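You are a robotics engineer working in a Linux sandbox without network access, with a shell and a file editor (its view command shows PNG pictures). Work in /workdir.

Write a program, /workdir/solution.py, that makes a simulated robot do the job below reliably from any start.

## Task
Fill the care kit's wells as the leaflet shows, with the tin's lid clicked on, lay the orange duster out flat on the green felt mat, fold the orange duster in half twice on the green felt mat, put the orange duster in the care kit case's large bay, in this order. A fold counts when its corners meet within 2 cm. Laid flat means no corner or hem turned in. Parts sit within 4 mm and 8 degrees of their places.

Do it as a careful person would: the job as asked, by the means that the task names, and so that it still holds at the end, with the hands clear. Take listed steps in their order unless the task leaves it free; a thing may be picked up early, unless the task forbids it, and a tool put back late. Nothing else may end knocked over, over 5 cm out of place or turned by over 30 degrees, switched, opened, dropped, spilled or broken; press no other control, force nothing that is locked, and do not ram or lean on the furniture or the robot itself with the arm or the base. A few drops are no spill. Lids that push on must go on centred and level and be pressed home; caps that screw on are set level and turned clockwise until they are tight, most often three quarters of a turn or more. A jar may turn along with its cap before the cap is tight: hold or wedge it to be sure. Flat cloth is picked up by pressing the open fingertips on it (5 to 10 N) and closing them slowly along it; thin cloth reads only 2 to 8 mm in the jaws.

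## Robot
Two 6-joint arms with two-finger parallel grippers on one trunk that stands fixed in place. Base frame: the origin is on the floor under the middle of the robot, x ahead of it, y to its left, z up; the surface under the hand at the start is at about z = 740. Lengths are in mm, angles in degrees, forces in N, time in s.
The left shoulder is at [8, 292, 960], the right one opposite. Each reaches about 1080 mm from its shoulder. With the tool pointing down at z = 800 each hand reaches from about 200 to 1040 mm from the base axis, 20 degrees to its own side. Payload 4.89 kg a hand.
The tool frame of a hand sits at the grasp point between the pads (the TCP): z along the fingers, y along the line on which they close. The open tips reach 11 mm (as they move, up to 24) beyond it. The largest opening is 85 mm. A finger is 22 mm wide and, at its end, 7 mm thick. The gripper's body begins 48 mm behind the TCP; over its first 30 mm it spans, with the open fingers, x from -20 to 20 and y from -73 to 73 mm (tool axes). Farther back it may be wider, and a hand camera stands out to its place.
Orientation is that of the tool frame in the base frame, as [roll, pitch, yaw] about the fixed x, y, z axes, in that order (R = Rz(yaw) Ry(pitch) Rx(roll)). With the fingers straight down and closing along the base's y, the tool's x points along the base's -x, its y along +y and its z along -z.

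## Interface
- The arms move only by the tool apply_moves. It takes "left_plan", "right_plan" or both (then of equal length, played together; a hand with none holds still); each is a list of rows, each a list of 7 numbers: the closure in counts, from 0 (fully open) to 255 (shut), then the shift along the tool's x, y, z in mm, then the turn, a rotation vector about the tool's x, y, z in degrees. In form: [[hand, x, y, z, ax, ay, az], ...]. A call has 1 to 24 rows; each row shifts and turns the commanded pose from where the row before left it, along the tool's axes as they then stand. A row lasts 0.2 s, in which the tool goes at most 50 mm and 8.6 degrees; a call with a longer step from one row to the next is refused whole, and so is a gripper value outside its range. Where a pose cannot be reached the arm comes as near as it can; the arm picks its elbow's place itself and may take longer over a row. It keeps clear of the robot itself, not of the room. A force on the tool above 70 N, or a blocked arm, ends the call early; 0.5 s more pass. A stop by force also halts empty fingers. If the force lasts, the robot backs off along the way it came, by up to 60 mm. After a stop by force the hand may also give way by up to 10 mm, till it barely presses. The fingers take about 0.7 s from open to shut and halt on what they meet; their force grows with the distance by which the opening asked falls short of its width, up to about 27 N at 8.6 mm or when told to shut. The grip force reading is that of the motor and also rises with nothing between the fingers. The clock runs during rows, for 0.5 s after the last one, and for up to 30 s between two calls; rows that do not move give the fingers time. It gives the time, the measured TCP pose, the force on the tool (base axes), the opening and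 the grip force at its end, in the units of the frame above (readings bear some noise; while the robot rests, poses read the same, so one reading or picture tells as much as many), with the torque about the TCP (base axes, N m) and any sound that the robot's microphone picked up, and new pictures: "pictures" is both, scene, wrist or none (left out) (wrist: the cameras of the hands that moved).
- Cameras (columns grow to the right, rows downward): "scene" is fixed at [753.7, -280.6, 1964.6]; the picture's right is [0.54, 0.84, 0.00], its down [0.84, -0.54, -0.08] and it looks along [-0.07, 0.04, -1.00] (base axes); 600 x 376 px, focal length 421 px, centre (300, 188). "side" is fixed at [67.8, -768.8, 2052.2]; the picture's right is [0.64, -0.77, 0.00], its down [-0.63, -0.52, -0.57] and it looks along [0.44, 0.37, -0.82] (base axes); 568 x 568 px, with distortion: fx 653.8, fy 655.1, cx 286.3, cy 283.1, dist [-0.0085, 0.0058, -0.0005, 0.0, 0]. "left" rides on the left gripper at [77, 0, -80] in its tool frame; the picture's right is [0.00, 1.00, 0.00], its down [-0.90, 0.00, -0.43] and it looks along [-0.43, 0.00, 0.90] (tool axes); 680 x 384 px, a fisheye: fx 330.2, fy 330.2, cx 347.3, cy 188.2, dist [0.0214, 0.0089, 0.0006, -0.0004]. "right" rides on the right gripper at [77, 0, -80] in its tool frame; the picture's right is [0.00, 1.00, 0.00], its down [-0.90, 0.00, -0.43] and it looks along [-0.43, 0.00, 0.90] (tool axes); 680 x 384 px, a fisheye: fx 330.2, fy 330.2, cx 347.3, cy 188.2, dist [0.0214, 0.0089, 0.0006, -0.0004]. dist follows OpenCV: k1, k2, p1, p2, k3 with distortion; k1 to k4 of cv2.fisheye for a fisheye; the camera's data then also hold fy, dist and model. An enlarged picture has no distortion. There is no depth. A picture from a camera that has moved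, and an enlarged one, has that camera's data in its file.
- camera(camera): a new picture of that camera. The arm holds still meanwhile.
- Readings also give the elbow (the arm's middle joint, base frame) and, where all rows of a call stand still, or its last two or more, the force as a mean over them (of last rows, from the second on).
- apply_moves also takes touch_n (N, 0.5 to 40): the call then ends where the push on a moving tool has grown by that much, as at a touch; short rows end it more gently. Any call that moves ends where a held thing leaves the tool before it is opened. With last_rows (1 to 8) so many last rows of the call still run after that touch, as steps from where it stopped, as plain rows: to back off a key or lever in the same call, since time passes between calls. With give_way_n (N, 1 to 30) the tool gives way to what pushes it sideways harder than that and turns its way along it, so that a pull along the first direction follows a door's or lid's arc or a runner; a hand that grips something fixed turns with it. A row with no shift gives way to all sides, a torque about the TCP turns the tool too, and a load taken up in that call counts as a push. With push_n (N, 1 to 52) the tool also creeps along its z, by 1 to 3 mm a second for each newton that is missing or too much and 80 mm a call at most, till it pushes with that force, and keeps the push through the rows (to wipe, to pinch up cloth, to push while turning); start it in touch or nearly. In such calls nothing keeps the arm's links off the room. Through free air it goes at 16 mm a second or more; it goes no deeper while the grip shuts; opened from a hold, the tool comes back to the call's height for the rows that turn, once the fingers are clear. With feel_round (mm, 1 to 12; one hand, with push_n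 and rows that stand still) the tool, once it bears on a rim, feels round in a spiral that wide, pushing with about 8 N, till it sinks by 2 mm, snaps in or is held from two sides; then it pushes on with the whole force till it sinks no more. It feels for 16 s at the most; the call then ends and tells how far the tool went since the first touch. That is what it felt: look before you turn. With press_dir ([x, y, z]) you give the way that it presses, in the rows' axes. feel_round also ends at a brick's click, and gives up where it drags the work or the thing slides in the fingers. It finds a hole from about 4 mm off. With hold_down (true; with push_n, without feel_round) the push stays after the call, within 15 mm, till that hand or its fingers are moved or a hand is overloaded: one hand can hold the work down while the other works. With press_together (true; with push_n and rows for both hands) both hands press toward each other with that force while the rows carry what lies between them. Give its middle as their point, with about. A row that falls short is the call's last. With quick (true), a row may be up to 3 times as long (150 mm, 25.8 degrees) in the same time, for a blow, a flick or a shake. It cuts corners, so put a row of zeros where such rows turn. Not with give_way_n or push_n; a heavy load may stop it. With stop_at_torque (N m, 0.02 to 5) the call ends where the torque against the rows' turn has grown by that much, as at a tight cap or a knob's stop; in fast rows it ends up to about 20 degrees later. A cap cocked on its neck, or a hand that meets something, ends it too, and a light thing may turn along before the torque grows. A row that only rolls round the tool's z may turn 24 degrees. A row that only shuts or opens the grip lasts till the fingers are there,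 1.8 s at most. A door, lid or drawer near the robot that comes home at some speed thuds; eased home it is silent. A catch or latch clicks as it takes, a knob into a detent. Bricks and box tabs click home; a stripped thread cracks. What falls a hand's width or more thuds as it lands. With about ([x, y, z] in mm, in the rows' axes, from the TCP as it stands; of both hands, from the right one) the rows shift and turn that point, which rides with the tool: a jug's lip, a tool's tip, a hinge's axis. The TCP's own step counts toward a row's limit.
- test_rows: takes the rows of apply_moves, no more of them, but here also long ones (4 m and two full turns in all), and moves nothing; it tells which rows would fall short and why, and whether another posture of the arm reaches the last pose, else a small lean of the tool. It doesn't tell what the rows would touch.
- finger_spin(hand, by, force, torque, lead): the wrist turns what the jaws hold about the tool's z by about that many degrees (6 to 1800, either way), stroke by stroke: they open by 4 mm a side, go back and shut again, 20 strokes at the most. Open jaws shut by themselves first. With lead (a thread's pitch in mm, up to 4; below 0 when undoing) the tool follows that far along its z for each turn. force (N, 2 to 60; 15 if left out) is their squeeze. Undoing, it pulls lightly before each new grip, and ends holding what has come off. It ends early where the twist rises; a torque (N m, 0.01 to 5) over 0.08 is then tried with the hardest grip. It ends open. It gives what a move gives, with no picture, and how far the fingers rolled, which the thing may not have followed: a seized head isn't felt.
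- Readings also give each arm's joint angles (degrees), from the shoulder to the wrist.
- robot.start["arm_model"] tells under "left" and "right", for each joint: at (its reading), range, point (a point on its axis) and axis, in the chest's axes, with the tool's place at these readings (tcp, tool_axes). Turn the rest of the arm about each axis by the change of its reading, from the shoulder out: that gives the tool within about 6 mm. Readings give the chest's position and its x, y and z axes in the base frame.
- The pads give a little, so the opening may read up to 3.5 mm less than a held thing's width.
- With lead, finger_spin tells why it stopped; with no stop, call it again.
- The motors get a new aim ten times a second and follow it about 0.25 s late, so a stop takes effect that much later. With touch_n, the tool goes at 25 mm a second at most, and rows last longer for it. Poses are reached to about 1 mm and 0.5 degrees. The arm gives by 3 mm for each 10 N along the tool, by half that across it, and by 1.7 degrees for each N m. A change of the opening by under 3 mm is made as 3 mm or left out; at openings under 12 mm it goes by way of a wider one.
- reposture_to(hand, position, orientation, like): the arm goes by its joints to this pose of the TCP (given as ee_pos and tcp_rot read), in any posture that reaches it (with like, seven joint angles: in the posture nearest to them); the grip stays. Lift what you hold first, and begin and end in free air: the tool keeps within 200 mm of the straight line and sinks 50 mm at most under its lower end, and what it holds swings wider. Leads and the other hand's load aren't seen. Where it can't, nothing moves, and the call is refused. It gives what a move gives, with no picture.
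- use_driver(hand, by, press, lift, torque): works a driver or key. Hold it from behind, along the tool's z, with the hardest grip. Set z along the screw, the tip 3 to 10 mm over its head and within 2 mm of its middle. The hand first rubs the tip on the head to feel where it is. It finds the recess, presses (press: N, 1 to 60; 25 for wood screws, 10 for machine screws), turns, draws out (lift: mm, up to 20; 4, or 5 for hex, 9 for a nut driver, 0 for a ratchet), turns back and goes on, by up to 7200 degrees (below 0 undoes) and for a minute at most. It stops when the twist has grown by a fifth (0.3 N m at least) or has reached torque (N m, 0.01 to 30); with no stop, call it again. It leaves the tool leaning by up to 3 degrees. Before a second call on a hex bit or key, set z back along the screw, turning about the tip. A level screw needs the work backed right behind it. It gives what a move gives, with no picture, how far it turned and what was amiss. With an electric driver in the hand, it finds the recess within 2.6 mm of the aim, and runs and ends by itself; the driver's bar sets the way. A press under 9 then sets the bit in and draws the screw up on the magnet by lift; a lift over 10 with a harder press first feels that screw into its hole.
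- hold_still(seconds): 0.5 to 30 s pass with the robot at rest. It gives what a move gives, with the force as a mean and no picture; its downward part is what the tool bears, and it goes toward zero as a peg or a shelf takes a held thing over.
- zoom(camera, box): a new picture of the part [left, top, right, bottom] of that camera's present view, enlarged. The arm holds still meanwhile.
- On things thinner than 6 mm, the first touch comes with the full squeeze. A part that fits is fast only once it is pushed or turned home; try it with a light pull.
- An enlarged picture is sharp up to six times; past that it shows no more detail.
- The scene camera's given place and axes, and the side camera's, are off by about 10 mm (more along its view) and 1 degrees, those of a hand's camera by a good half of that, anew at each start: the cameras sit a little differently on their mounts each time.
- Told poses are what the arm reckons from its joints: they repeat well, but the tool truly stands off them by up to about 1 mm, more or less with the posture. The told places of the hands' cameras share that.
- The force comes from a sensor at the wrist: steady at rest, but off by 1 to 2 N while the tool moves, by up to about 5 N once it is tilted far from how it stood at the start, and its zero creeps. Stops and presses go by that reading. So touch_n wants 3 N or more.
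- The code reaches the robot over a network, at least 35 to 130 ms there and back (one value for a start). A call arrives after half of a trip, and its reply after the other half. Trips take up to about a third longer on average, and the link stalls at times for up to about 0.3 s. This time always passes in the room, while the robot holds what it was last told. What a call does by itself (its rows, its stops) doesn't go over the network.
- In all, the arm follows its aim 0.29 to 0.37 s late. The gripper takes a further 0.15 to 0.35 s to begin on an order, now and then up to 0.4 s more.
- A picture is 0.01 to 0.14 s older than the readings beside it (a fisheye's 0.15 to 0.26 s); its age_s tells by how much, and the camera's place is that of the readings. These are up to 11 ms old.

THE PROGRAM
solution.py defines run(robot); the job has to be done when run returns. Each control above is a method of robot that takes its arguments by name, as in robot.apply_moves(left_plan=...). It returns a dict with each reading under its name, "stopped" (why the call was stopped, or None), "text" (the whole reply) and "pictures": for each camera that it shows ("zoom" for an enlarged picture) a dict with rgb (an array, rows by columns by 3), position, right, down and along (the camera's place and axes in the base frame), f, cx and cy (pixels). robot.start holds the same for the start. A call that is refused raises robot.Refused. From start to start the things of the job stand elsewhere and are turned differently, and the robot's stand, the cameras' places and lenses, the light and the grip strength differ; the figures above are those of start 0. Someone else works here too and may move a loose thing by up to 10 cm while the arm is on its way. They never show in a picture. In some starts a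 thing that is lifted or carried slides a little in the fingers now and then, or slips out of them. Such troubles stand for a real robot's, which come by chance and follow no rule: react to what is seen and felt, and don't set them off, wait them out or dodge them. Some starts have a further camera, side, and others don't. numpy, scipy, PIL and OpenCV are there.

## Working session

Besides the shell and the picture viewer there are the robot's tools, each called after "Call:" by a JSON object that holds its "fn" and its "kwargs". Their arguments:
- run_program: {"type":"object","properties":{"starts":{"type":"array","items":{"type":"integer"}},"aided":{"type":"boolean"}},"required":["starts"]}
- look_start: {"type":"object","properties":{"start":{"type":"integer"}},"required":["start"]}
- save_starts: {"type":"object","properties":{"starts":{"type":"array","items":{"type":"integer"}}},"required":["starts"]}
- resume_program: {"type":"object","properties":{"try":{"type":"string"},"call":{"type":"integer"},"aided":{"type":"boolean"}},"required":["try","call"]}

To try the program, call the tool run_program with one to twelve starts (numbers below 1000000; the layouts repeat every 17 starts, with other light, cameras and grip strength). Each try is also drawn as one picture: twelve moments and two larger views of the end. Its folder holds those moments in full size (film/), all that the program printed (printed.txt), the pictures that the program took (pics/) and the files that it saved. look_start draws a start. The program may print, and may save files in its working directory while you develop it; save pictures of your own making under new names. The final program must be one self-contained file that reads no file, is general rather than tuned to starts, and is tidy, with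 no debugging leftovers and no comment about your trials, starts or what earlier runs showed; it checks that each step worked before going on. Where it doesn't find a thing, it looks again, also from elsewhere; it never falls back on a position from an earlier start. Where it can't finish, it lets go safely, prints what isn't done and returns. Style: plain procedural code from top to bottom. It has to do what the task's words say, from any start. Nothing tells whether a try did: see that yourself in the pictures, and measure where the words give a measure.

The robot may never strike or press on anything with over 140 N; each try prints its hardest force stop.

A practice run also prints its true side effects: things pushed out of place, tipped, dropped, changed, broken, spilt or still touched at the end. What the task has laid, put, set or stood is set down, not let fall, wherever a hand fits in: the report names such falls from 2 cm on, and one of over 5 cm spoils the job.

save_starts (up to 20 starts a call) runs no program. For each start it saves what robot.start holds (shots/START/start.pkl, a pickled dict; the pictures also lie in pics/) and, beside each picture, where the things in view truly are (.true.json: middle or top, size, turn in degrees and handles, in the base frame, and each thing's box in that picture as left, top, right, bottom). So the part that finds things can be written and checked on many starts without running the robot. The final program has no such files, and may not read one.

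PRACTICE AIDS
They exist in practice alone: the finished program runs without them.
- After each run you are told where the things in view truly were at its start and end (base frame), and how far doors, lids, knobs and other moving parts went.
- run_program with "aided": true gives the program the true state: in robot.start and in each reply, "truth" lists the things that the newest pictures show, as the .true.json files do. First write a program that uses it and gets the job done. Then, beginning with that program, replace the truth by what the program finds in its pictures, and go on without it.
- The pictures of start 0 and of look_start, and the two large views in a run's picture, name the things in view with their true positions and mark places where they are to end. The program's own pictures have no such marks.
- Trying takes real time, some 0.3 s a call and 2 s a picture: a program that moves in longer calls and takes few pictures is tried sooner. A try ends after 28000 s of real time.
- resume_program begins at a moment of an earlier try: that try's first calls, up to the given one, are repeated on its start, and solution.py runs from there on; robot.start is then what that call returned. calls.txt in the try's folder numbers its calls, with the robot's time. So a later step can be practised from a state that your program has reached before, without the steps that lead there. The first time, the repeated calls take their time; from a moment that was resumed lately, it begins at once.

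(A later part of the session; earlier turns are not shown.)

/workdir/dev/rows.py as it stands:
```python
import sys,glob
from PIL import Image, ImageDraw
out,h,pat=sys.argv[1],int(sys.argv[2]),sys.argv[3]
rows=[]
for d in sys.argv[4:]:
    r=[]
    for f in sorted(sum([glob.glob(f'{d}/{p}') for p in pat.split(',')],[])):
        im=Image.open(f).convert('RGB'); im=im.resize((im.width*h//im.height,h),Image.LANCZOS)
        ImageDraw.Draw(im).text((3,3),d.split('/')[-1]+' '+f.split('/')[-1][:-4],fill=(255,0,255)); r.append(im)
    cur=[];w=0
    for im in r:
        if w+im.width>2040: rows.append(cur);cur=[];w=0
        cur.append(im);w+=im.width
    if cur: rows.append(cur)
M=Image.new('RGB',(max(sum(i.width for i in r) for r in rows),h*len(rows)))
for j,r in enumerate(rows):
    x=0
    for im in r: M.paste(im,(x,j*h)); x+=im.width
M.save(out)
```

Call:
{"fn": "run_program", "kwargs": {"starts": [34,35,36,37,38,39,41,43,44,47,49,50], "aided": true}}

```text
start 34: the program did not end by itself; ended at 108 s after 60 calls; force stops 0; side effects: none; picture: runs/039_start34/film.png
truly, at the start (base frame, mm): care kit case middle [669.0, -566.0, 753.0], turned -158.0 degrees; beeswax tin middle [591.0, 77.0, 755.0], turned -142.0 degrees; buffing brush middle [717.0, 266.0, 755.0], turned 78.0 degrees; leather oil bottle middle [770.0, 163.0, 778.0], turned 174.0 degrees; leather dye bottle middle [726.0, 36.0, 774.0], turned 170.0 degrees; wool dauber middle [523.0, 41.0, 766.0], turned -99.0 degrees; edge slicker middle [587.0, 217.0, 754.0], turned 8.0 degrees; suede eraser middle [699.0, 135.0, 757.0], turned -40.0 degrees; beeswax tin lid middle [600.0, 360.0, 744.0], turned -20.0 degrees; orange duster middle [583.0, -67.0, 758.0],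 its own corners [[502.0, 25.0, 749.0], [565.0, -71.0, 744.0], [556.0, -124.0, 743.0], [638.0, 13.0, 742.0]], 27% lying open; green felt mat top [720.0, -180.0, 742.0], turned -90.0 degrees; care kit case's large bay top [698.0, -638.0, 746.0], turned -158.0 degrees; kit leaflet middle [909.0, 240.0, 873.0], turned -90.0 degrees
truly, at the end (base frame, mm): care kit case middle [669.0, -566.0, 753.0], turned -158.0 degrees; beeswax tin middle [591.0, 77.0, 755.0], turned -142.0 degrees; buffing brush middle [717.0, 266.0, 755.0], turned 78.0 degrees; leather oil bottle middle [770.0, 163.0, 778.0], turned 174.0 degrees; leather dye bottle middle [726.0, 36.0, 774.0], turned 170.0 degrees; wool dauber middle [523.0, 41.0, 766.0], turned -99.0 degrees; edge slicker middle [587.0, 217.0, 754.0], turned 8.0 degrees; suede eraser middle [699.0, 135.0, 757.0], turned -40.0 degrees; beeswax tin lid middle [600.0, 360.0, 744.0], turned -20.0 degrees; orange duster middle [804.0, -212.0, 758.0], its own corners [[760.0, -156.0, 743.0], [796.0, -239.0, 752.0], [698.0, -247.0, 743.0], [762.0, -146.0, 762.0]], 20% lying open; green felt mat top [720.0, -180.0, 742.0], turned -90.0 degrees; care kit case's large bay top [698.0, -638.0, 746.0], turned -158.0 degrees; kit leaflet middle [909.0, 240.0, 873.0], turned -90.0 degrees

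start 35: the program ran to its end; ended at 689 s after 328 calls; force stops 0; side effects: kit cloth on the floor; picture: runs/039_start35/film.png
truly, at the start (base frame, mm): care kit case middle [504.0, -375.0, 753.0], turned -80.0 degrees; beeswax tin middle [352.0, 307.0, 755.0], turned 73.0 degrees; buffing brush middle [552.0, 398.0, 755.0], turned 89.0 degrees; leather oil bottle middle [423.0, 470.0, 778.0], turned 130.0 degrees; leather dye bottle middle [456.0, 396.0, 774.0], turned 175.0 degrees; wool dauber middle [551.0, 510.0, 766.0], turned 27.0 degrees; edge slicker middle [428.0, 300.0, 754.0], turned -105.0 degrees; suede eraser middle [517.0, 286.0, 757.0], turned -114.0 degrees; beeswax tin lid middle [389.0, 397.0, 744.0], turned -103.0 degrees; orange duster middle [450.0, 80.0, 762.0], its own corners [[369.0, 92.0, 751.0], [445.0, 73.0, 742.0], [427.0, 10.0, 743.0], [480.0, 162.0, 743.0]], 22% lying open; green felt mat top [520.0, 20.0, 742.0], turned -90.0 degrees; care kit case's large bay top [581.0, -361.0, 746.0], turned -80.0 degrees; kit leaflet middle [709.0, 440.0, 873.0], turned -90.0 degrees
truly, at the end (base frame, mm): care kit case middle [504.0, -375.0, 753.0], turned -80.0 degrees; beeswax tin middle [372.0, -345.0, 761.0], turned -63.0 degrees; buffing brush middle [380.0, -436.0, 761.0], turned -80.0 degrees; leather oil bottle middle [438.0, -320.0, 784.0], turned -54.0 degrees; leather dye bottle middle [460.0, -363.0, 780.0], turned 4.0 degrees; wool dauber middle [476.0, -447.0, 772.0], turned -156.0 degrees; edge slicker middle [424.0, -425.0, 760.0], turned 100.0 degrees; suede eraser middle [468.0, -405.0, 763.0], turned -79.0 degrees; beeswax tin lid middle [372.0, -345.0, 774.0], turned 142.0 degrees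; orange duster middle [267.0, 102.0, 10.0], its own corners [[227.0, -17.0, 73.0], [391.0, 66.0, 3.0], [244.0, 282.0, 1.0], [207.0, 158.0, 24.0]], 46% lying open; green felt mat top [520.0, 20.0, 742.0], turned -90.0 degrees; care kit case's large bay top [581.0, -361.0, 746.0], turned -80.0 degrees

start 36: the program ran to its end; ended at 649 s after 317 calls; force stops 0; side effects: kit cloth on the floor; picture: runs/039_start36/film.png
truly, at the start (base frame, mm): care kit case middle [733.0, -458.0, 753.0], turned 100.0 degrees; beeswax tin middle [724.0, 96.0, 755.0], turned -99.0 degrees; buffing brush middle [666.0, 419.0, 755.0], turned -101.0 degrees; leather oil bottle middle [575.0, 79.0, 778.0], turned 20.0 degrees; leather dye bottle middle [731.0, 216.0, 774.0], turned 112.0 degrees; wool dauber middle [668.0, 167.0, 766.0], turned -107.0 degrees; edge slicker middle [546.0, 371.0, 754.0], turned 119.0 degrees; suede eraser middle [636.0, 263.0, 757.0], turned 163.0 degrees; beeswax tin lid middle [580.0, 184.0, 744.0], turned -143.0 degrees; orange duster middle [633.0, 24.0, 759.0], its own corners [[569.0, 42.0, 743.0], [619.0, 11.0, 744.0], [628.0, -45.0, 748.0], [617.0, 138.0, 741.0]], 27% lying open; green felt mat top [720.0, -130.0, 742.0], turned -90.0 degrees; care kit case's large bay top [656.0, -472.0, 746.0], turned 100.0 degrees; kit leaflet middle [907.0, 290.0, 873.0], turned -92.0 degrees
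truly, at the end (base frame, mm): care kit case middle [734.0, -457.0, 753.0], turned 100.0 degrees; beeswax tin middle [866.0, -486.0, 761.0], turned 171.0 degrees; buffing brush middle [858.0, -397.0, 761.0], turned 100.0 degrees; leather oil bottle middle [799.0, -510.0, 784.0], turned -92.0 degrees; leather dye bottle middle [778.0, -469.0, 780.0], turned -15.0 degrees; wool dauber middle [762.0, -386.0, 772.0], turned 138.0 degrees; edge slicker middle [814.0, -408.0, 760.0], turned 100.0 degrees; suede eraser middle [770.0, -427.0, 763.0], turned 100.0 degrees; beeswax tin lid middle [866.0, -486.0, 774.0], turned 96.0 degrees; orange duster middle [484.0, -51.0, 11.0], its own corners [[418.0, 70.0, 1.0], [473.0, -152.0, 7.0], [420.0, -186.0, 8.0], [434.0, 80.0, 1.0]], 38% lying open; green felt mat top [720.0, -130.0, 742.0], turned -90.0 degrees; care kit case's large bay top [657.0, -470.0, 746.0], turned 100.0 degrees

start 37: the simulator could not run this start; take another

start 38: the program ran to its end; ended at 857 s after 401 calls; force stops 0; side effects: kit cloth on the floor; picture: runs/039_start38/film.png
truly, at the start (base frame, mm): care kit case middle [861.0, -544.0, 754.0], turned -34.0 degrees; beeswax tin middle [845.0, 374.0, 755.0], turned 59.0 degrees; buffing brush middle [828.0, 99.0, 755.0], turned 3.0 degrees; leather oil bottle middle [765.0, 154.0, 778.0], turned 20.0 degrees; leather dye bottle middle [876.0, 154.0, 774.0], turned 122.0 degrees; wool dauber middle [672.0, 220.0, 766.0], turned 26.0 degrees; edge slicker middle [881.0, 244.0, 754.0], turned 7.0 degrees; suede eraser middle [745.0, 81.0, 757.0], turned -107.0 degrees; beeswax tin lid middle [759.0, 12.0, 746.0], turned -176.0 degrees; orange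 duster middle [750.0, -48.0, 762.0], its own corners [[671.0, -22.0, 752.0], [739.0, -65.0, 743.0], [728.0, -96.0, 743.0], [782.0, 31.0, 749.0]], 21% lying open; green felt mat top [870.0, -180.0, 742.0], turned -90.0 degrees; care kit case's large bay top [905.0, -479.0, 748.0], turned -34.0 degrees
truly, at the end (base frame, mm): care kit case middle [860.0, -544.0, 754.0], turned -35.0 degrees; beeswax tin middle [748.0, -617.0, 761.0], turned -26.0 degrees; buffing brush middle [816.0, -675.0, 762.0], turned -34.0 degrees; leather oil bottle middle [776.0, -553.0, 785.0], turned -47.0 degrees; leather dye bottle middle [821.0, -566.0, 781.0], turned 52.0 degrees; wool dauber middle [892.0, -614.0, 773.0], turned -45.0 degrees; edge slicker middle [839.0, -635.0, 761.0], turned -34.0 degrees; suede eraser middle [856.0, -590.0, 764.0], turned -34.0 degrees; beeswax tin lid middle [748.0, -617.0, 774.0], turned 103.0 degrees; orange duster middle [621.0, -164.0, 15.0], its own corners [[644.0, -271.0, 1.0], [684.0, -90.0, 4.0], [599.0, -12.0, 12.0], [699.0, -162.0, 8.0]], 30% lying open; green felt mat top [870.0, -180.0, 742.0], turned -90.0 degrees; care kit case's large bay top [904.0, -479.0, 748.0], turned -35.0 degrees

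start 39: the simulator could not run this start; take another

start 41: the program ran to its end; ended at 1127 s after 531 calls; force stops 0; side effects: none; picture: runs/039_start41/film.png
truly, at the start (base frame, mm): care kit case middle [873.0, -459.0, 753.0], turned -56.0 degrees; beeswax tin middle [855.0, 333.0, 755.0], turned -39.0 degrees; buffing brush middle [642.0, 441.0, 755.0], turned 74.0 degrees; leather oil bottle middle [829.0, 223.0, 778.0], turned 40.0 degrees; leather dye bottle middle [736.0, 230.0, 774.0], turned 35.0 degrees; wool dauber middle [752.0, 136.0, 766.0], turned 29.0 degrees; edge slicker middle [736.0, 422.0, 754.0], turned -33.0 degrees; suede eraser middle [686.0, 307.0, 757.0], turned -82.0 degrees; beeswax tin lid middle [842.0, 144.0, 744.0], turned 59.0 degrees; orange duster middle [746.0, 65.0, 762.0], its own corners [[712.0, 165.0, 746.0], [741.0, 62.0, 742.0], [703.0, -4.0, 743.0], [739.0, 162.0, 789.0]], 25% lying open; green felt mat top [820.0, -80.0, 742.0], turned -90.0 degrees; care kit case's large bay top [938.0, -415.0, 746.0], turned -56.0 degrees
truly, at the end (base frame, mm): care kit case middle [873.0, -458.0, 753.0], turned -56.0 degrees; beeswax tin middle [741.0, -483.0, 761.0], turned -139.0 degrees; buffing brush middle [783.0, -563.0, 761.0], turned -56.0 degrees; leather oil bottle middle [791.0, -435.0, 784.0], turned -59.0 degrees; leather dye bottle middle [828.0, -465.0, 780.0], turned -64.0 degrees; wool dauber middle [876.0, -535.0, 772.0], turned -59.0 degrees; edge slicker middle [819.0, -536.0, 760.0], turned -56.0 degrees; suede eraser middle [853.0, -500.0, 763.0], turned -56.0 degrees; beeswax tin lid middle [741.0, -483.0, 774.0], turned -115.0 degrees; orange duster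 middle [774.0, -53.0, 744.0], its own corners [[901.0, -197.0, 745.0], [627.0, -178.0, 743.0], [648.0, 94.0, 743.0], [909.0, 62.0, 743.0]], 99% lying open; green felt mat top [820.0, -80.0, 742.0], turned -90.0 degrees; care kit case's large bay top [938.0, -415.0, 746.0], turned -56.0 degrees

start 43: the program ran to its end; ended at 1104 s after 534 calls; force stops 0; side effects: kit cloth on the floor; picture: runs/039_start43/film.png
truly, at the start (base frame, mm): care kit case middle [757.0, -596.0, 753.0], turned -136.0 degrees; beeswax tin middle [572.0, -174.0, 756.0], turned -82.0 degrees; buffing brush middle [662.0, 173.0, 755.0], turned 81.0 degrees; leather oil bottle middle [737.0, 93.0, 778.0], turned -51.0 degrees; leather dye bottle middle [824.0, 54.0, 774.0], turned -14.0 degrees; wool dauber middle [607.0, 263.0, 766.0], turned 44.0 degrees; edge slicker middle [765.0, 205.0, 754.0], turned 86.0 degrees; suede eraser middle [658.0, 51.0, 757.0], turned 78.0 degrees; beeswax tin lid middle [558.0, -42.0, 744.0], turned 123.0 degrees; orange duster middle [641.0, -1.0, 763.0], its own corners [[570.0, 26.0, 756.0], [635.0, -30.0, 745.0], [628.0, -104.0, 744.0], [667.0, 73.0, 741.0]], 21% lying open; green felt mat top [770.0, -180.0, 742.0], turned -90.0 degrees; care kit case's large bay top [811.0, -652.0, 746.0], turned -136.0 degrees
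truly, at the end (base frame, mm): care kit case middle [757.0, -596.0, 753.0], turned -136.0 degrees; beeswax tin middle [708.0, -471.0, 761.0], turned -50.0 degrees; buffing brush middle [637.0, -527.0, 761.0], turned 44.0 degrees; leather oil bottle middle [764.0, -513.0, 784.0], turned -35.0 degrees; leather dye bottle middle [742.0, -554.0, 780.0], turned -4.0 degrees; wool dauber middle [681.0, -613.0, 772.0], turned 53.0 degrees; edge slicker middle [672.0, -557.0, 760.0], turned -136.0 degrees; suede eraser middle [712.0, -583.0, 763.0], turned 45.0 degrees; beeswax tin lid middle [708.0, -471.0, 774.0], turned 145.0 degrees; orange duster middle [519.0, -170.0, 12.0], its own corners [[596.0, -96.0, 3.0], [415.0, -75.0, 1.0], [388.0, -161.0, 7.0], [589.0, -219.0, 1.0]], 39% lying open; green felt mat top [770.0, -180.0, 742.0], turned -90.0 degrees; care kit case's large bay top [811.0, -652.0, 746.0], turned -136.0 degrees

start 44: the program ran to its end; ended at 743 s after 364 calls; force stops 0; side effects: kit cloth on the floor; picture: runs/039_start44/film.png
truly, at the start (base frame, mm): care kit case middle [774.0, -441.0, 754.0], turned -133.0 degrees; beeswax tin middle [638.0, 117.0, 755.0], turned -140.0 degrees; buffing brush middle [638.0, 256.0, 755.0], turned -159.0 degrees; leather oil bottle middle [751.0, 167.0, 778.0], turned -119.0 degrees; leather dye bottle middle [588.0, 321.0, 774.0], turned 49.0 degrees; wool dauber middle [782.0, 95.0, 766.0], turned 107.0 degrees; edge slicker middle [774.0, 376.0, 754.0], turned 168.0 degrees; suede eraser middle [781.0, 250.0, 757.0], turned -100.0 degrees; beeswax tin lid middle [663.0, 368.0, 744.0], turned 63.0 degrees; orange duster middle [706.0, -17.0, 761.0], its own corners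 [[618.0, 4.0, 760.0], [690.0, -18.0, 743.0], [696.0, -79.0, 743.0], [722.0, 78.0, 741.0]], 25% lying open; green felt mat top [770.0, -130.0, 742.0], turned -90.0 degrees; care kit case's large bay top [831.0, -494.0, 747.0], turned -133.0 degrees
truly, at the end (base frame, mm): care kit case middle [774.0, -441.0, 754.0], turned -133.0 degrees; beeswax tin middle [720.0, -318.0, 763.0], turned -124.0 degrees; buffing brush middle [651.0, -378.0, 763.0], turned -133.0 degrees; leather oil bottle middle [778.0, -356.0, 786.0], turned -112.0 degrees; leather dye bottle middle [756.0, -398.0, 781.0], turned 43.0 degrees; wool dauber middle [700.0, -462.0, 773.0], turned 89.0 degrees; edge slicker middle [687.0, -406.0, 761.0], turned -133.0 degrees; suede eraser middle [729.0, -431.0, 764.0], turned -133.0 degrees; beeswax tin lid middle [720.0, -318.0, 776.0], turned 57.0 degrees; orange duster middle [585.0, -172.0, 7.0], its own corners [[647.0, 2.0, 6.0], [584.0, -126.0, 11.0], [551.0, -284.0, 1.0], [559.0, -202.0, 20.0]], 44% lying open; green felt mat top [770.0, -130.0, 742.0], turned -90.0 degrees; care kit case's large bay top [831.0, -494.0, 747.0], turned -133.0 degrees

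start 47: the program ran to its end; ended at 1185 s after 577 calls; force stops 0; side effects: kit cloth on the floor; picture: runs/039_start47/film.png
truly, at the start (base frame, mm): care kit case middle [842.0, -383.0, 754.0], turned 20.0 degrees; beeswax tin middle [728.0, 278.0, 755.0], turned 151.0 degrees; buffing brush middle [857.0, 396.0, 755.0], turned 149.0 degrees; leather oil bottle middle [690.0, 203.0, 778.0], turned -13.0 degrees; leather dye bottle middle [815.0, 241.0, 774.0], turned 90.0 degrees; wool dauber middle [790.0, 185.0, 766.0], turned -78.0 degrees; edge slicker middle [907.0, 493.0, 754.0], turned -60.0 degrees; suede eraser middle [814.0, 291.0, 757.0], turned 92.0 degrees; beeswax tin lid middle [898.0, 227.0, 744.0], turned 34.0 degrees; orange duster middle [783.0, 46.0, 762.0], its own corners [[700.0, 33.0, 757.0], [771.0, 42.0, 743.0], [772.0, -19.0, 752.0], [765.0, 151.0, 743.0]], 27% lying open; green felt mat top [870.0, -30.0, 742.0], turned -90.0 degrees; care kit case's large bay top [815.0, -310.0, 748.0], turned 20.0 degrees
truly, at the end (base frame, mm): care kit case middle [842.0, -383.0, 754.0], turned 20.0 degrees; beeswax tin middle [838.0, -519.0, 761.0], turned 105.0 degrees; buffing brush middle [923.0, -495.0, 762.0], turned -160.0 degrees; leather oil bottle middle [800.0, -457.0, 785.0], turned -28.0 degrees; leather dye bottle middle [838.0, -428.0, 781.0], turned 80.0 degrees; wool dauber middle [918.0, -397.0, 773.0], turned -142.0 degrees; edge slicker middle [904.0, -452.0, 761.0], turned 21.0 degrees; suede eraser middle [878.0, -413.0, 764.0], turned 20.0 degrees; beeswax tin lid middle [838.0, -519.0, 774.0], turned 25.0 degrees; orange duster middle [686.0, -15.0, 8.0], its own corners [[815.0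, -40.0, 1.0], [824.0, -5.0, 31.0], [581.0, 19.0, 23.0], [592.0, -89.0, 1.0]], 37% lying open; green felt mat top [870.0, -30.0, 742.0], turned -90.0 degrees; care kit case's large bay top [815.0, -310.0, 748.0], turned 20.0 degrees

start 49: the program ran to its end; ended at 324 s after 144 calls; force stops 0; side effects: none; picture: runs/039_start49/film.png
truly, at the start (base frame, mm): care kit case middle [698.0, -498.0, 753.0], turned 117.0 degrees; beeswax tin middle [508.0, 172.0, 755.0], turned -174.0 degrees; buffing brush middle [660.0, 405.0, 755.0], turned 83.0 degrees; leather oil bottle middle [520.0, 404.0, 778.0], turned -174.0 degrees; leather dye bottle middle [614.0, 195.0, 774.0], turned 48.0 degrees; wool dauber middle [530.0, 262.0, 766.0], turned 85.0 degrees; edge slicker middle [603.0, 313.0, 754.0], turned 149.0 degrees; suede eraser middle [699.0, 251.0, 757.0], turned -108.0 degrees; beeswax tin lid middle [516.0, 339.0, 744.0], turned 100.0 degrees; orange duster middle [606.0, 31.0, 761.0], its own corners [[530.0, 92.0, 761.0], [591.0, 42.0, 745.0], [572.0, -38.0, 747.0], [675.0, 114.0, 745.0]], 29% lying open; green felt mat top [670.0, -80.0, 742.0], turned -90.0 degrees; care kit case's large bay top [628.0, -534.0, 746.0], turned 117.0 degrees; kit leaflet middle [859.0, 340.0, 873.0], turned -90.0 degrees
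truly, at the end (base frame, mm): care kit case middle [698.0, -498.0, 753.0], turned 117.0 degrees; beeswax tin middle [833.0, -486.0, 761.0], turned 77.0 degrees; buffing brush middle [660.0, 405.0, 755.0], turned 83.0 degrees; leather oil bottle middle [520.0, 404.0, 778.0], turned -174.0 degrees; leather dye bottle middle [614.0, 195.0, 774.0], turned 48.0 degrees; wool dauber middle [530.0, 262.0, 766.0], turned 85.0 degrees; edge slicker middle [603.0, 313.0, 754.0], turned 149.0 degrees; suede eraser middle [699.0, 251.0, 757.0], turned -108.0 degrees; beeswax tin lid middle [516.0, 339.0, 744.0], turned 100.0 degrees; orange duster middle [606.0, 31.0, 761.0], its own corners [[530.0, 92.0, 761.0], [591.0, 42.0, 745.0], [572.0, -38.0, 747.0], [675.0, 114.0, 745.0]], 29% lying open; green felt mat top [670.0, -80.0, 742.0], turned -90.0 degrees; care kit case's large bay top [628.0, -534.0, 746.0], turned 117.0 degrees; kit leaflet middle [859.0, 340.0, 873.0], turned -90.0 degrees

start 50: the program ran to its end; ended at 1072 s after 482 calls; force stops 0; side effects: kit cloth on the floor; picture: runs/039_start50/film.png
truly, at the start (base frame, mm): care kit case middle [714.0, -436.0, 754.0], turned -80.0 degrees; beeswax tin middle [549.0, 54.0, 755.0], turned 4.0 degrees; buffing brush middle [745.0, 121.0, 755.0], turned 77.0 degrees; leather oil bottle middle [682.0, 359.0, 778.0], turned 82.0 degrees; leather dye bottle middle [552.0, 230.0, 774.0], turned 37.0 degrees; wool dauber middle [649.0, 290.0, 766.0], turned -104.0 degrees; edge slicker middle [679.0, 217.0, 754.0], turned -165.0 degrees; suede eraser middle [580.0, 288.0, 757.0], turned 73.0 degrees; beeswax tin lid middle [675.0, 133.0, 744.0], turned -95.0 degrees; orange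 duster middle [620.0, -73.0, 761.0], its own corners [[534.0, -46.0, 756.0], [600.0, -82.0, 743.0], [592.0, -131.0, 743.0], [677.0, 17.0, 741.0]], 25% lying open; green felt mat top [720.0, -180.0, 742.0], turned -90.0 degrees; care kit case's large bay top [791.0, -422.0, 747.0], turned -80.0 degrees; kit leaflet middle [909.0, 240.0, 873.0], turned -90.0 degrees
truly, at the end (base frame, mm): care kit case middle [714.0, -436.0, 754.0], turned -80.0 degrees; beeswax tin middle [583.0, -406.0, 763.0], turned -105.0 degrees; buffing brush middle [589.0, -495.0, 762.0], turned -80.0 degrees; leather oil bottle middle [648.0, -382.0, 786.0], turned -55.0 degrees; leather dye bottle middle [670.0, -423.0, 781.0], turned -86.0 degrees; wool dauber middle [685.0, -507.0, 773.0], turned 111.0 degrees; edge slicker middle [634.0, -485.0, 761.0], turned 100.0 degrees; suede eraser middle [678.0, -465.0, 764.0], turned 99.0 degrees; beeswax tin lid middle [583.0, -406.0, 775.0], turned 146.0 degrees; orange duster middle [516.0, -317.0, 9.0], its own corners [[530.0, -157.0, 1.0], [559.0, -294.0, 36.0], [446.0, -430.0, 5.0], [449.0, -313.0, 18.0]], 34% lying open; green felt mat top [720.0, -180.0, 742.0], turned -90.0 degrees; care kit case's large bay top [791.0, -422.0, 747.0], turned -80.0 degrees
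```

```bash
cd /workdir; for s in 35 36 38 44; do echo == $s; sed -n '/KIT DONE/,$p' runs/039_start$s/log.txt | grep -v "^   cloth" | sed -E 's/\|  \| gap/g/' | cut -c1-170; done; echo == 34; tail -5 runs/039_start34/log.txt | cut -c1-200; tail -5 runs/039_start34/printed.txt; tail -3 runs/039_start34/calls.txt | cut -c1-200; echo == 49; tail -32 runs/039_start49/log.txt | cut -c1-170
```

```text
== 35
KIT DONE 00:59:36 274 557.7
[1739/562 #278] flat? 0.21 [146.2  78.1 124.8 170.1] 16.44 g 85.1 85.1
[1739/562 #278] hem -0.34 g 85.1 85.1
[1739/562 #278] corner left 0.64 g 85.1 85.1
[1830/579 #282] gathered ('left', [-62.0, 8.0, 26.0], 0) g 3.6 85.1
[2002/602 #292] flat? 0.29 [173.9 106.2 240.3 129.3] 21.29 g 85.1 85.1
[2002/602 #292] hem -0.48 g 85.1 85.1
[2002/602 #292] corner left 0.55 g 85.1 85.1
[2089/620 #296] gathered ('left', [-59.0, 63.0, 26.0], 0) g 3.6 85.1
[2218/641 #306] flat? 0.34 [ 68.8 188.4 366.4 196.8] 43.45 g 84.7 85.1
[2218/641 #306] hem 0.06 g 84.7 85.1
[2275/653 #310] gathered ('left', [-147.0, 78.0, 26.0], 0) ('right', [50.0, -77.0, 27.0], 0) g 2.9 5.5
[2348/661 #313] stretch 52.06 -1.0 249.97 300.21 | stopped in row 10 (right hand): the force on the t | gap 2.1 3.2
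UNFINISHED the duster isn't found
wall 01:12:43
== 36
KIT DONE 00:59:45 277 554.4
[1854/558 #281] flat? 0.27 [200.  185.6  59.  158.8] 27.38 g 84.9 85.2
[1854/558 #281] hem -0.87 g 84.9 85.2
[1854/558 #281] corner right 0.44 g 84.9 85.2
[1944/578 #285] gathered ('right', [-31.0, 101.0, 26.0], 0) g 84.9 1.6
[2072/597 #291] SHORT right [ 66.  -30.3  97.9] [-1.4  1.  -6.1] 0.0  g 84.9 44.3
[2083/602 #295] flat? 0.39 [391.  287.6  66.4 137.4] 44.76 g 84.9 85.2
[2083/602 #295] hem -0.46 g 84.9 85.2
[2131/612 #299] gathered ('left', [-153.0, 29.0, 26.0], 0) ('right', [90.0, -7.0, 27.0], 0) g 1.9 5.9
[2214/621 #302] stretch 81.4 1.0 245.6 300.0 | stopped in row 11 (left hand): the force on the to | gap 1.6 2.8
UNFINISHED the duster isn't found
wall 01:07:59
== 38
KIT DONE 01:06:13 361 753.6
[2143/758 #365] flat? 0.21 [145.8  73.4 114.8 177.7] 17.32 g 85.3 85.3
[2148/758 #365] hem -9 g 85.3 85.3
[2148/758 #365] corner right 0.71 g 85.3 85.3
[2222/785 #369] gathered ('right', [134.0, -82.0, 28.0], 26) g 85.3 2.3
[2353/808 #379] flat? 0.43 [464.3 246.5  66.6 236. ] 95.47 g 85.3 85.3
[2353/808 #379] hem -0.27 g 85.3 85.3
[2408/820 #383] gathered ('left', [-170.0, 11.0, 25.0], 0) ('right', [68.0, -13.0, 30.0], 0) g 2.1 3.1
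[2421/822 #384] SHORT right [ 66.6 -14.1  34. ] [-0.9 -0.7 -6.1] 0.32  g 2.1 2.7
[2474/828 #386] stretch 83.84 1.0 237.64 272.6 | stopped in row 8 (right hand): the force on the to | gap 2.1 2.7
UNFINISHED the duster isn't found
wall 01:13:55
== 44
KIT DONE 01:00:41 303 598.4
[1807/603 #307] flat? 0.26 [163.3 203.  167.2  43. ] 23.09 g 85.1 85.1
[1807/603 #307] hem -1.09 g 85.1 85.1
[1807/603 #307] corner right 0.27 g 85.1 85.1
[1881/622 #311] gathered ('right', [-2.0, 168.0, 24.0], 0) g 85.1 5.6
[2026/649 #321] flat? 0.36 [213.3 134.6 295.1  96.3] 32.22 g 85.1 84.8
[2026/649 #321] hem 0.41 g 85.1 84.8
[2085/660 #325] gathered ('left', [-141.0, 60.0, 25.0], 0) ('right', [58.0, -50.0, 25.0], 0) g 7.7 7.7
[2151/668 #328] stretch 61.1 -1.0 228.15 267.2 | stopped in row 8 (right hand): the force on the to | gap 1.9 6.7
[2258/692 #341] flat? 0.36 [289.9 120.3 131.5 171.7] 17.06 g 84.8 84.8
[2258/692 #341] hem 0.71 g 84.8 84.8
[2301/705 #345] gathered ('left', [-140.0, 92.0, 26.0], 12) ('right', [-160.0, -12.0, 26.0], 12) g 2.9 1.6
[2377/716 #349] stretch -10.09 -1.0 106.88 322.6 g 2.4 1.6
UNFINISHED the duster isn't found
wall 01:12:12
== 34
[167/61 #40] survey dauber 0.41 [523.5  41.1 740. ] |  | gap 85.1 85.1 | true [523.0, 41.0, 766.0] -99.0 0
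[168/61 #40] survey dye 0.31 [727.7  36.2 740. ] |  | gap 85.1 85.1 | true [726.0, 36.0, 774.0] 170.0 0
[169/61 #40] survey oil 0.23 [773.2 163.6 740. ] |  | gap 85.1 85.1 | true [770.0, 163.0, 778.0] 174.0 0
[169/61 #40] room 11.54 8 |  | gap 85.1 85.1
[248/80 #44] gathered ('right', [-160.0, 108.0, 27.0], 0) |  | gap 85.1 5.6
58 106.5 s camera
59 108.0 s apply_moves
60 108.2 s camera
== 49
[159/57 #40] survey slicker 0.42 [602.6 311.5 740. ] |  | gap 85.3 85.3 | true [603.0, 313.0, 754.0] 149.0 0
[163/57 #40] survey eraser 0.65 [698.8 250.5 740. ] |  | gap 85.3 85.3 | true [699.0, 251.0, 757.0] -108.0 0
[166/57 #40] survey dauber 0.35 [529.  262.3 740. ] |  | gap 85.3 85.3 | true [530.0, 262.0, 766.0] 85.0 0
[167/57 #40] survey dye 0.32 [613.2 194.9 740. ] |  | gap 85.3 85.3 | true [614.0, 195.0, 774.0] 48.0 0
[168/57 #40] survey oil 0.17 [519.8 404.7 740. ] |  | gap 85.3 85.3 | true [520.0, 404.0, 778.0] -174.0 0
[168/57 #40] room 85.58 8 |  | gap 85.3 85.3
[192/72 #43] inspect tin 0.49 [508.7 172.9 740. ] |  | gap 85.3 85.3 | true [508.0, 172.0, 755.0] -174.0 0
[198/74 #45] close tin 0.46 [-0.1  0.5  0. ] [508.5 173.4 740. ] |  | gap 85.3 73.3 | true [508.0, 172.0, 755.0] -174.0 0
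[206/79 #48] picked tin right 52.55 [ 0.3 -0.  35.8] |  | gap 85.3 52.0
[228/88 #52] case 0.92 [ 0.4 -0.   0.   0.1] |  | gap 85.3 51.5
[239/93 #55] lowered tin [-0.  0.] [-0.4 -0.4  8.8] |  | gap 85.3 51.5
[256/102 #60] proud tin 0.42 0 | stopped in row 13 (right hand): the force on the t | gap 85.3 0.0
[272/110 #64] inspect lid 0.02 [515.7 339.9 740. ] |  | gap 85.3 85.3 | true [516.0, 339.0, 744.0] 100.0 0
[287/118 #68] fallen lid 0.18 [515.4 338.  740. ] [0. 0. 1.] |  | gap 85.3 85.3 | true [516.0, 339.0, 744.0] 100.0 0
[311/129 #74] fallen lid 0.23 [514.9 338.8 740. ] [0. 0. 1.] |  | gap 85.3 85.3 | true [516.0, 339.0, 744.0] 100.0 0
[328/140 #78] inspect lid 0.01 [516.3 339.7 740. ] |  | gap 85.3 85.3 | true [516.0, 339.0, 744.0] 100.0 0
[342/148 #82] fallen lid 0.16 [515.2 338.  740. ] [0. 0. 1.] |  | gap 85.3 85.3 | true [516.0, 339.0, 744.0] 100.0 0
[370/159 #88] fallen lid 0.22 [514.9 338.8 740. ] [0. 0. 1.] |  | gap 85.3 85.3 | true [516.0, 339.0, 744.0] 100.0 0
[764/171 #92] inspect lid 0.01 [515.7 339.9 740. ] |  | gap 85.3 85.3 | true [516.0, 339.0, 744.0] 100.0 0
[777/181 #96] fallen lid 0.17 [514.9 338.3 740. ] [0. 0. 1.] |  | gap 85.3 85.3 | true [516.0, 339.0, 744.0] 100.0 0
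[1229/224 #102] fallen lid 0.23 [514.9 338.8 740. ] [0. 0. 1.] |  | gap 85.3 85.3 | true [516.0, 339.0, 744.0] 100.0 0
[1243/236 #106] inspect lid 0.02 [515.8 339.5 740. ] |  | gap 85.3 85.3 | true [516.0, 339.0, 744.0] 100.0 0
[1256/244 #110] fallen lid 0.19 [514.9 338.5 740. ] [0. 0. 1.] |  | gap 85.3 85.3 | true [516.0, 339.0, 744.0] 100.0 0
[1279/257 #116] fallen lid 0.23 [514.9 338.8 740. ] [0. 0. 1.] |  | gap 85.3 85.3 | true [516.0, 339.0, 744.0] 100.0 0
[1294/269 #120] inspect lid 0.03 [515.9 339.8 740. ] |  | gap 85.3 85.3 | true [516.0, 339.0, 744.0] 100.0 0
[1309/278 #124] fallen lid 0.17 [514.9 338.3 740. ] [0. 0. 1.] |  | gap 85.3 85.3 | true [516.0, 339.0, 744.0] 100.0 0
[1331/290 #130] fallen lid 0.23 [514.9 338.5 740. ] [0. 0. 1.] |  | gap 85.3 85.3 | true [516.0, 339.0, 744.0] 100.0 0
[1346/302 #134] inspect lid 0.02 [515.9 339.8 740. ] |  | gap 85.3 85.3 | true [516.0, 339.0, 744.0] 100.0 0
[1360/310 #138] fallen lid 0.17 [514.9 338.  740. ] [0. 0. 1.] |  | gap 85.3 85.3 | true [516.0, 339.0, 744.0] 100.0 0
[1381/323 #144] fallen lid 0.22 [514.9 338.8 740. ] [0. 0. 1.] |  | gap 85.3 85.3 | true [516.0, 339.0, 744.0] 100.0 0
UNFINISHED the lid can't be picked up
wall 00:52:02
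```

```bash
cd /workdir; free -m; cat /sys/fs/cgroup/memory.max 2>/dev/null; cat /sys/fs/cgroup/memory.events 2>/dev/null; dmesg 2>/dev/null | tail -5; ls runs | tail -12; for s in 41 43 47 50; do echo == $s; sed -n '/KIT DONE/,$p' runs/039_start$s/log.txt | grep -v "^   cloth" | grep -v " hem \|gathered" | sed -E 's/\|  \| gap.*//; s/\| stopped.*//' | cut -c1-120; done; python3 dev/rows.py pics/a.png 200 'd*top.png' runs/039_start{35,36,38,44,41,43,47,50}
```

```text
               total        used        free      shared  buff/cache   available
Mem:            3984         392        3451          13         368        3591
Swap:              0           0           0
039_start34
039_start35
039_start36
039_start37
039_start38
039_start39
039_start41
039_start43
039_start44
039_start47
039_start49
039_start50
== 41
KIT DONE 01:04:27 344 685.0
[2136/689 #348] flat? 0.25 [ 92.8 165.8 122.7 187.7] 17.99 
[2136/689 #348] corner right 0.73 
[2398/730 #362] flat? 0.29 [402.9 246.1 129.5  84.5] 109.89 
[2398/730 #362] corner right 0.97 
[2562/764 #376] flat? 0.16 [232.2 102.5 138.9  63.2] 34.52 
[2562/764 #376] corner right 0.27 
[2712/798 #390] flat? 0.25 [225.   53.4 254.5 100.7] 18.61 
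[2712/798 #390] corner right 0.81 
[2858/837 #404] flat? 0.34 [161.2 149.6 184.7 150.1] 13.86 
[2952/855 #411] stretch 29.36 1.0 137.95 160.1 
[3109/888 #424] slid [125.   0.   0.] [-3.1 -0.7  5.4] [-2.7 -0.2  3.4] [ 59.8 133.2  25.6] [ 85.  -13.7  25.2] 
[3125/893 #429] flat? 0.69 [197.9 262.6 193.7 259.8] 18.88 
[3215/916 #437] stretch -86.08 1.0 220.25 224.8 
[3331/948 #450] slid [130.9   0.    0. ] [-1.1 -0.1  2.5] [-3.1 -0.1  5. ] [ 68.  133.8  25.7] [ 71.2 -94.4  24.4] 
[3342/953 #455] flat? 1.01 [272.2 270.7 273.2 272.5] 15.42 
[3404/972 #462] stretch 0.44 -1.0 244.11 242.0 
[3533/1004 #475] slid [135.5   0.    0. ] [-3.1 -0.4  5.8] [-3.4 -0.6  4.7] [ 53.8 171.8  25.5] [ 72.6 -47.8  24.3] 
[3553/1010 #480] flat? 0.99 [272.1 263.4 271.9 266.4] 12.83 
[3632/1028 #487] stretch 6.42 1.0 242.86 242.3 
[3778/1060 #500] slid [131.1   0.    0. ] [-2.2 -0.4  4.2] [-3.2 -0.4  5.3] [ 72.5 149.2  25.7] [ 65.  -67.6  24.6] 
[3795/1065 #505] flat? 1.0 [262.2 272.6 271.4 274.1] 12.85 
[3883/1089 #513] stretch -90.76 1.0 242.72 242.6 
[4024/1121 #526] slid [123.7   0.    0. ] [-1.9 -1.   3.2] [-4.3  0.6  6.1] [ 70.3 124.9  26.1] [ 59.9 -93.   24.7] 
UNFINISHED the duster doesn't come to lie flat
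wall 01:36:22
== 43
KIT DONE 01:07:24 382 760.8
[2207/766 #386] flat? 0.24 [217.3  94.6 153.  125.1] 18.73 
[2207/766 #386] corner right 0.29 
[2434/805 #400] flat? 0.42 [203.7 125.  251.4 191.7] 24.43 
[2523/825 #407] stretch 72.24 1.0 115.81 115.1 
[2619/857 #420] slid [133.9   0.    0. ] [-0.9 -0.7 -0.2] [-3.  -0.1  5.7] [71.5 74.6 27.5] [  42.6 -109.1   26.2] 
[2629/862 #425] flat? 0.64 [173.7 234.  218.5 267.9] 17.96 
[2677/885 #433] stretch -89.39 1.0 213.83 222.8 
[2789/916 #446] slid [125.   0.   0.] [-2.7 -0.9  4.8] [-3.3 -0.3  6.1] [ 62.6 149.6  25.5] [ 77.7 -71.1  25.9] 
[2805/922 #451] flat? 1.01 [274.1 274.9 266.6 272. ] 4.75 
[2829/930 #455] slid [ 9.7 -3.7 -0. ] [-2.6 -0.1  4.1] [-2.   0.6  3.9] [ 70.5 145.3  25.6] [ 86.6 -74.7  25.7] 
[2845/935 #460] flat? 1.01 [274.7 275.2 265.6 271.2] 5.64 
[2970/968 #473] measured [136.1 136.7 270.4 282.8] 7.23 
[3081/993 #483] half 10.0 
[3133/1009 #489] case 1.0 [-0.7 -1.   0.  -0.1] 
[3143/1014 #493] measured [122.5 138.6 147.  189.3] 23.26 
[3151/1017 #497] flat? 0.29 [138.3 147.5 189.9 121.6] 24.35 
[3151/1017 #497] corner right 0.47 
[3298/1057 #512] flat? 0.38 [207.   81.  267.6 168.3] 31.19 
[3384/1078 #519] stretch 49.28 -1.0 114.02 110.52 
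UNFINISHED the duster isn't found
wall 01:29:45
== 47
KIT DONE 01:05:46 385 759.5
[2218/764 #389] flat? 0.27 [152.9 148.  114.4 157. ] 38.17 
[2218/764 #389] corner right 0.51 
[2439/804 #403] flat? 0.43 [243.3 131.7 194.1 234.9] 34.35 
[2524/822 #410] stretch -13.71 1.0 184.41 196.9 
[2660/854 #423] slid [114.5   0.    0. ] [-2.4  0.3  3.8] [-1.7  0.6  0.7] [ 67.4 120.6  27.3] [ 67.4 -46.9  27.2] 
[2673/859 #428] flat? 0.82 [274.  212.6 273.2 222.8] 6.65 
[2681/866 #430] SHORT left [-188.8  124.1   82.1] [ 0.2  0.7 46.6] 0.28  
[2685/871 #432] SHORT left [-188.7  124.    96.9] [ -0.    0.1 -54.9] 0.0  
[2697/879 #437] flat? 0.82 [273.4 212.8 273.6 222.6] 7.66 
[2746/897 #444] stretch 89.61 1.0 244.5 247.6 
[2859/930 #457] slid [192.5   0.    0. ] [-2.3  0.1  3.7] [-2.7  0.3  2.2] [ 66.1 140.1  26.9] [ 58.1 -87.7  26.3] 
[2876/936 #462] flat? 1.03 [274.3 269.2 277.4 278.6] 13.08 
[2948/953 #469] stretch -7.79 -1.0 237.86 237.0 
[3082/986 #482] slid [132.5   0.    0. ] [-1.3  0.1  1.6] [-2.5  0.5  2.6] [ 66.4 143.9  26.6] [ 66.  -89.9  26.8] 
[3098/991 #487] flat? 1.02 [276.4 272.4 267.6 275.7] 6.95 
[3121/1000 #491] slid [ 12.6 -20.8  -0. ] [-1.5  3.1  5.5] [-2.1  2.5  3.5] [-158.2  -72.3   25.1] [  63.6 -100.8   25.9
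[3136/1005 #496] flat? 1.03 [273.  277.3 270.4 273.8] 4.49 
[3267/1038 #509] measured [136.7 137.1 275.1 280.9] 4.33 
[3371/1063 #519] half 10.0 
[3428/1078 #525] case 0.65 [-0.4 -0.4  0.   0.2] 
[3439/1083 #529] measured [ 65.2 168.2 172.1 220. ] 33.93 
[3447/1086 #533] flat? 0.29 [ 89.3 137.3 211.7 190. ] 43.67 
[3447/1086 #533] corner right 0.74 
[3618/1120 #547] flat? 0.31 [171.2 122.1 272.8 116.4] 13.31 
[3630/1127 #548] SHORT right [101.4 -46.1  62.1] [ 0.3 -0.8  6. ] 0.94  
[3632/1128 #549] SHORT left [-109.2   28.1   54. ] [ 1.7 -0.7 18.5] 0.21  
[3639/1132 #551] SHORT left [-109.3   28.1   64.7] [ -0.2   0.1 -59.3] 0.0  
[3656/1139 #555] flat? 0.31 [170.3 124.  273.7 115.8] 13.34 
[3769/1159 #562] stretch 72.36 1.0 115.37 120.11 
UNFINISHED the duster isn't found
wall 01:34:26
== 50
KIT DONE 01:02:13 316 688.1
[1897/692 #320] flat? 0.25 [166.1 199.7 177.8  45.7] 33.64 
[1897/692 #320] corner right 0.32 
[2172/733 #334] flat? 0.25 [182.2  79.1 233.6 127.3] 40.81 
[2172/733 #334] corner right 0.5 
[2327/767 #348] flat? 0.58 [166.  231.  249.8 201.4] 16.09 
[2417/788 #355] stretch -57.45 1.0 171.0 177.41 
[2558/820 #368] slid [129.5   0.    0. ] [-2.8  0.8  5. ] [-1.2  0.3  4.3] [ 73.2 113.5  25.4] [ 72.3 -44.7  25.5] 
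[2571/826 #373] flat? 0.81 [218.7 275.4 214.  272.7] 7.96 
[2624/845 #380] stretch 90.0 1.0 243.5 244.2 
[2701/878 #393] slid [129.5   0.    0. ] [-3.3 -0.1  5.7] [-1.8  0.7  2.7] [ 70.4 153.1  25.5] [ 69.1 -67.5  25.5] 
[2713/883 #398] flat? 1.03 [275.3 276.8 271.  274.5] 6.31 
[2837/916 #411] measured [131.7 137.4 272.2 276. ] 7.69 
[2945/941 #421] half -2.94 
[3002/956 #427] case 0.83 [0.9 0.2 0.  0.1] 
[3012/961 #431] measured [ 91.4 152.  155.7 173.4] 19.23 
[3020/964 #435] flat? 0.26 [172.2 161.1 128.9  97.7] 31.09 
[3020/964 #435] corner right 0.35 
[3102/988 #446] flat? 0.27 [163.5 174.4 128.2 102. ] 36.21 
[3102/988 #446] corner right 0.44 
[3244/1026 #460] flat? 0.36 [204.9  51.8 344.8 193.9] 27.39 
[3339/1045 #467] stretch 65.2 -1.0 242.12 268.5 
UNFINISHED the duster isn't found
wall 01:28:38
```

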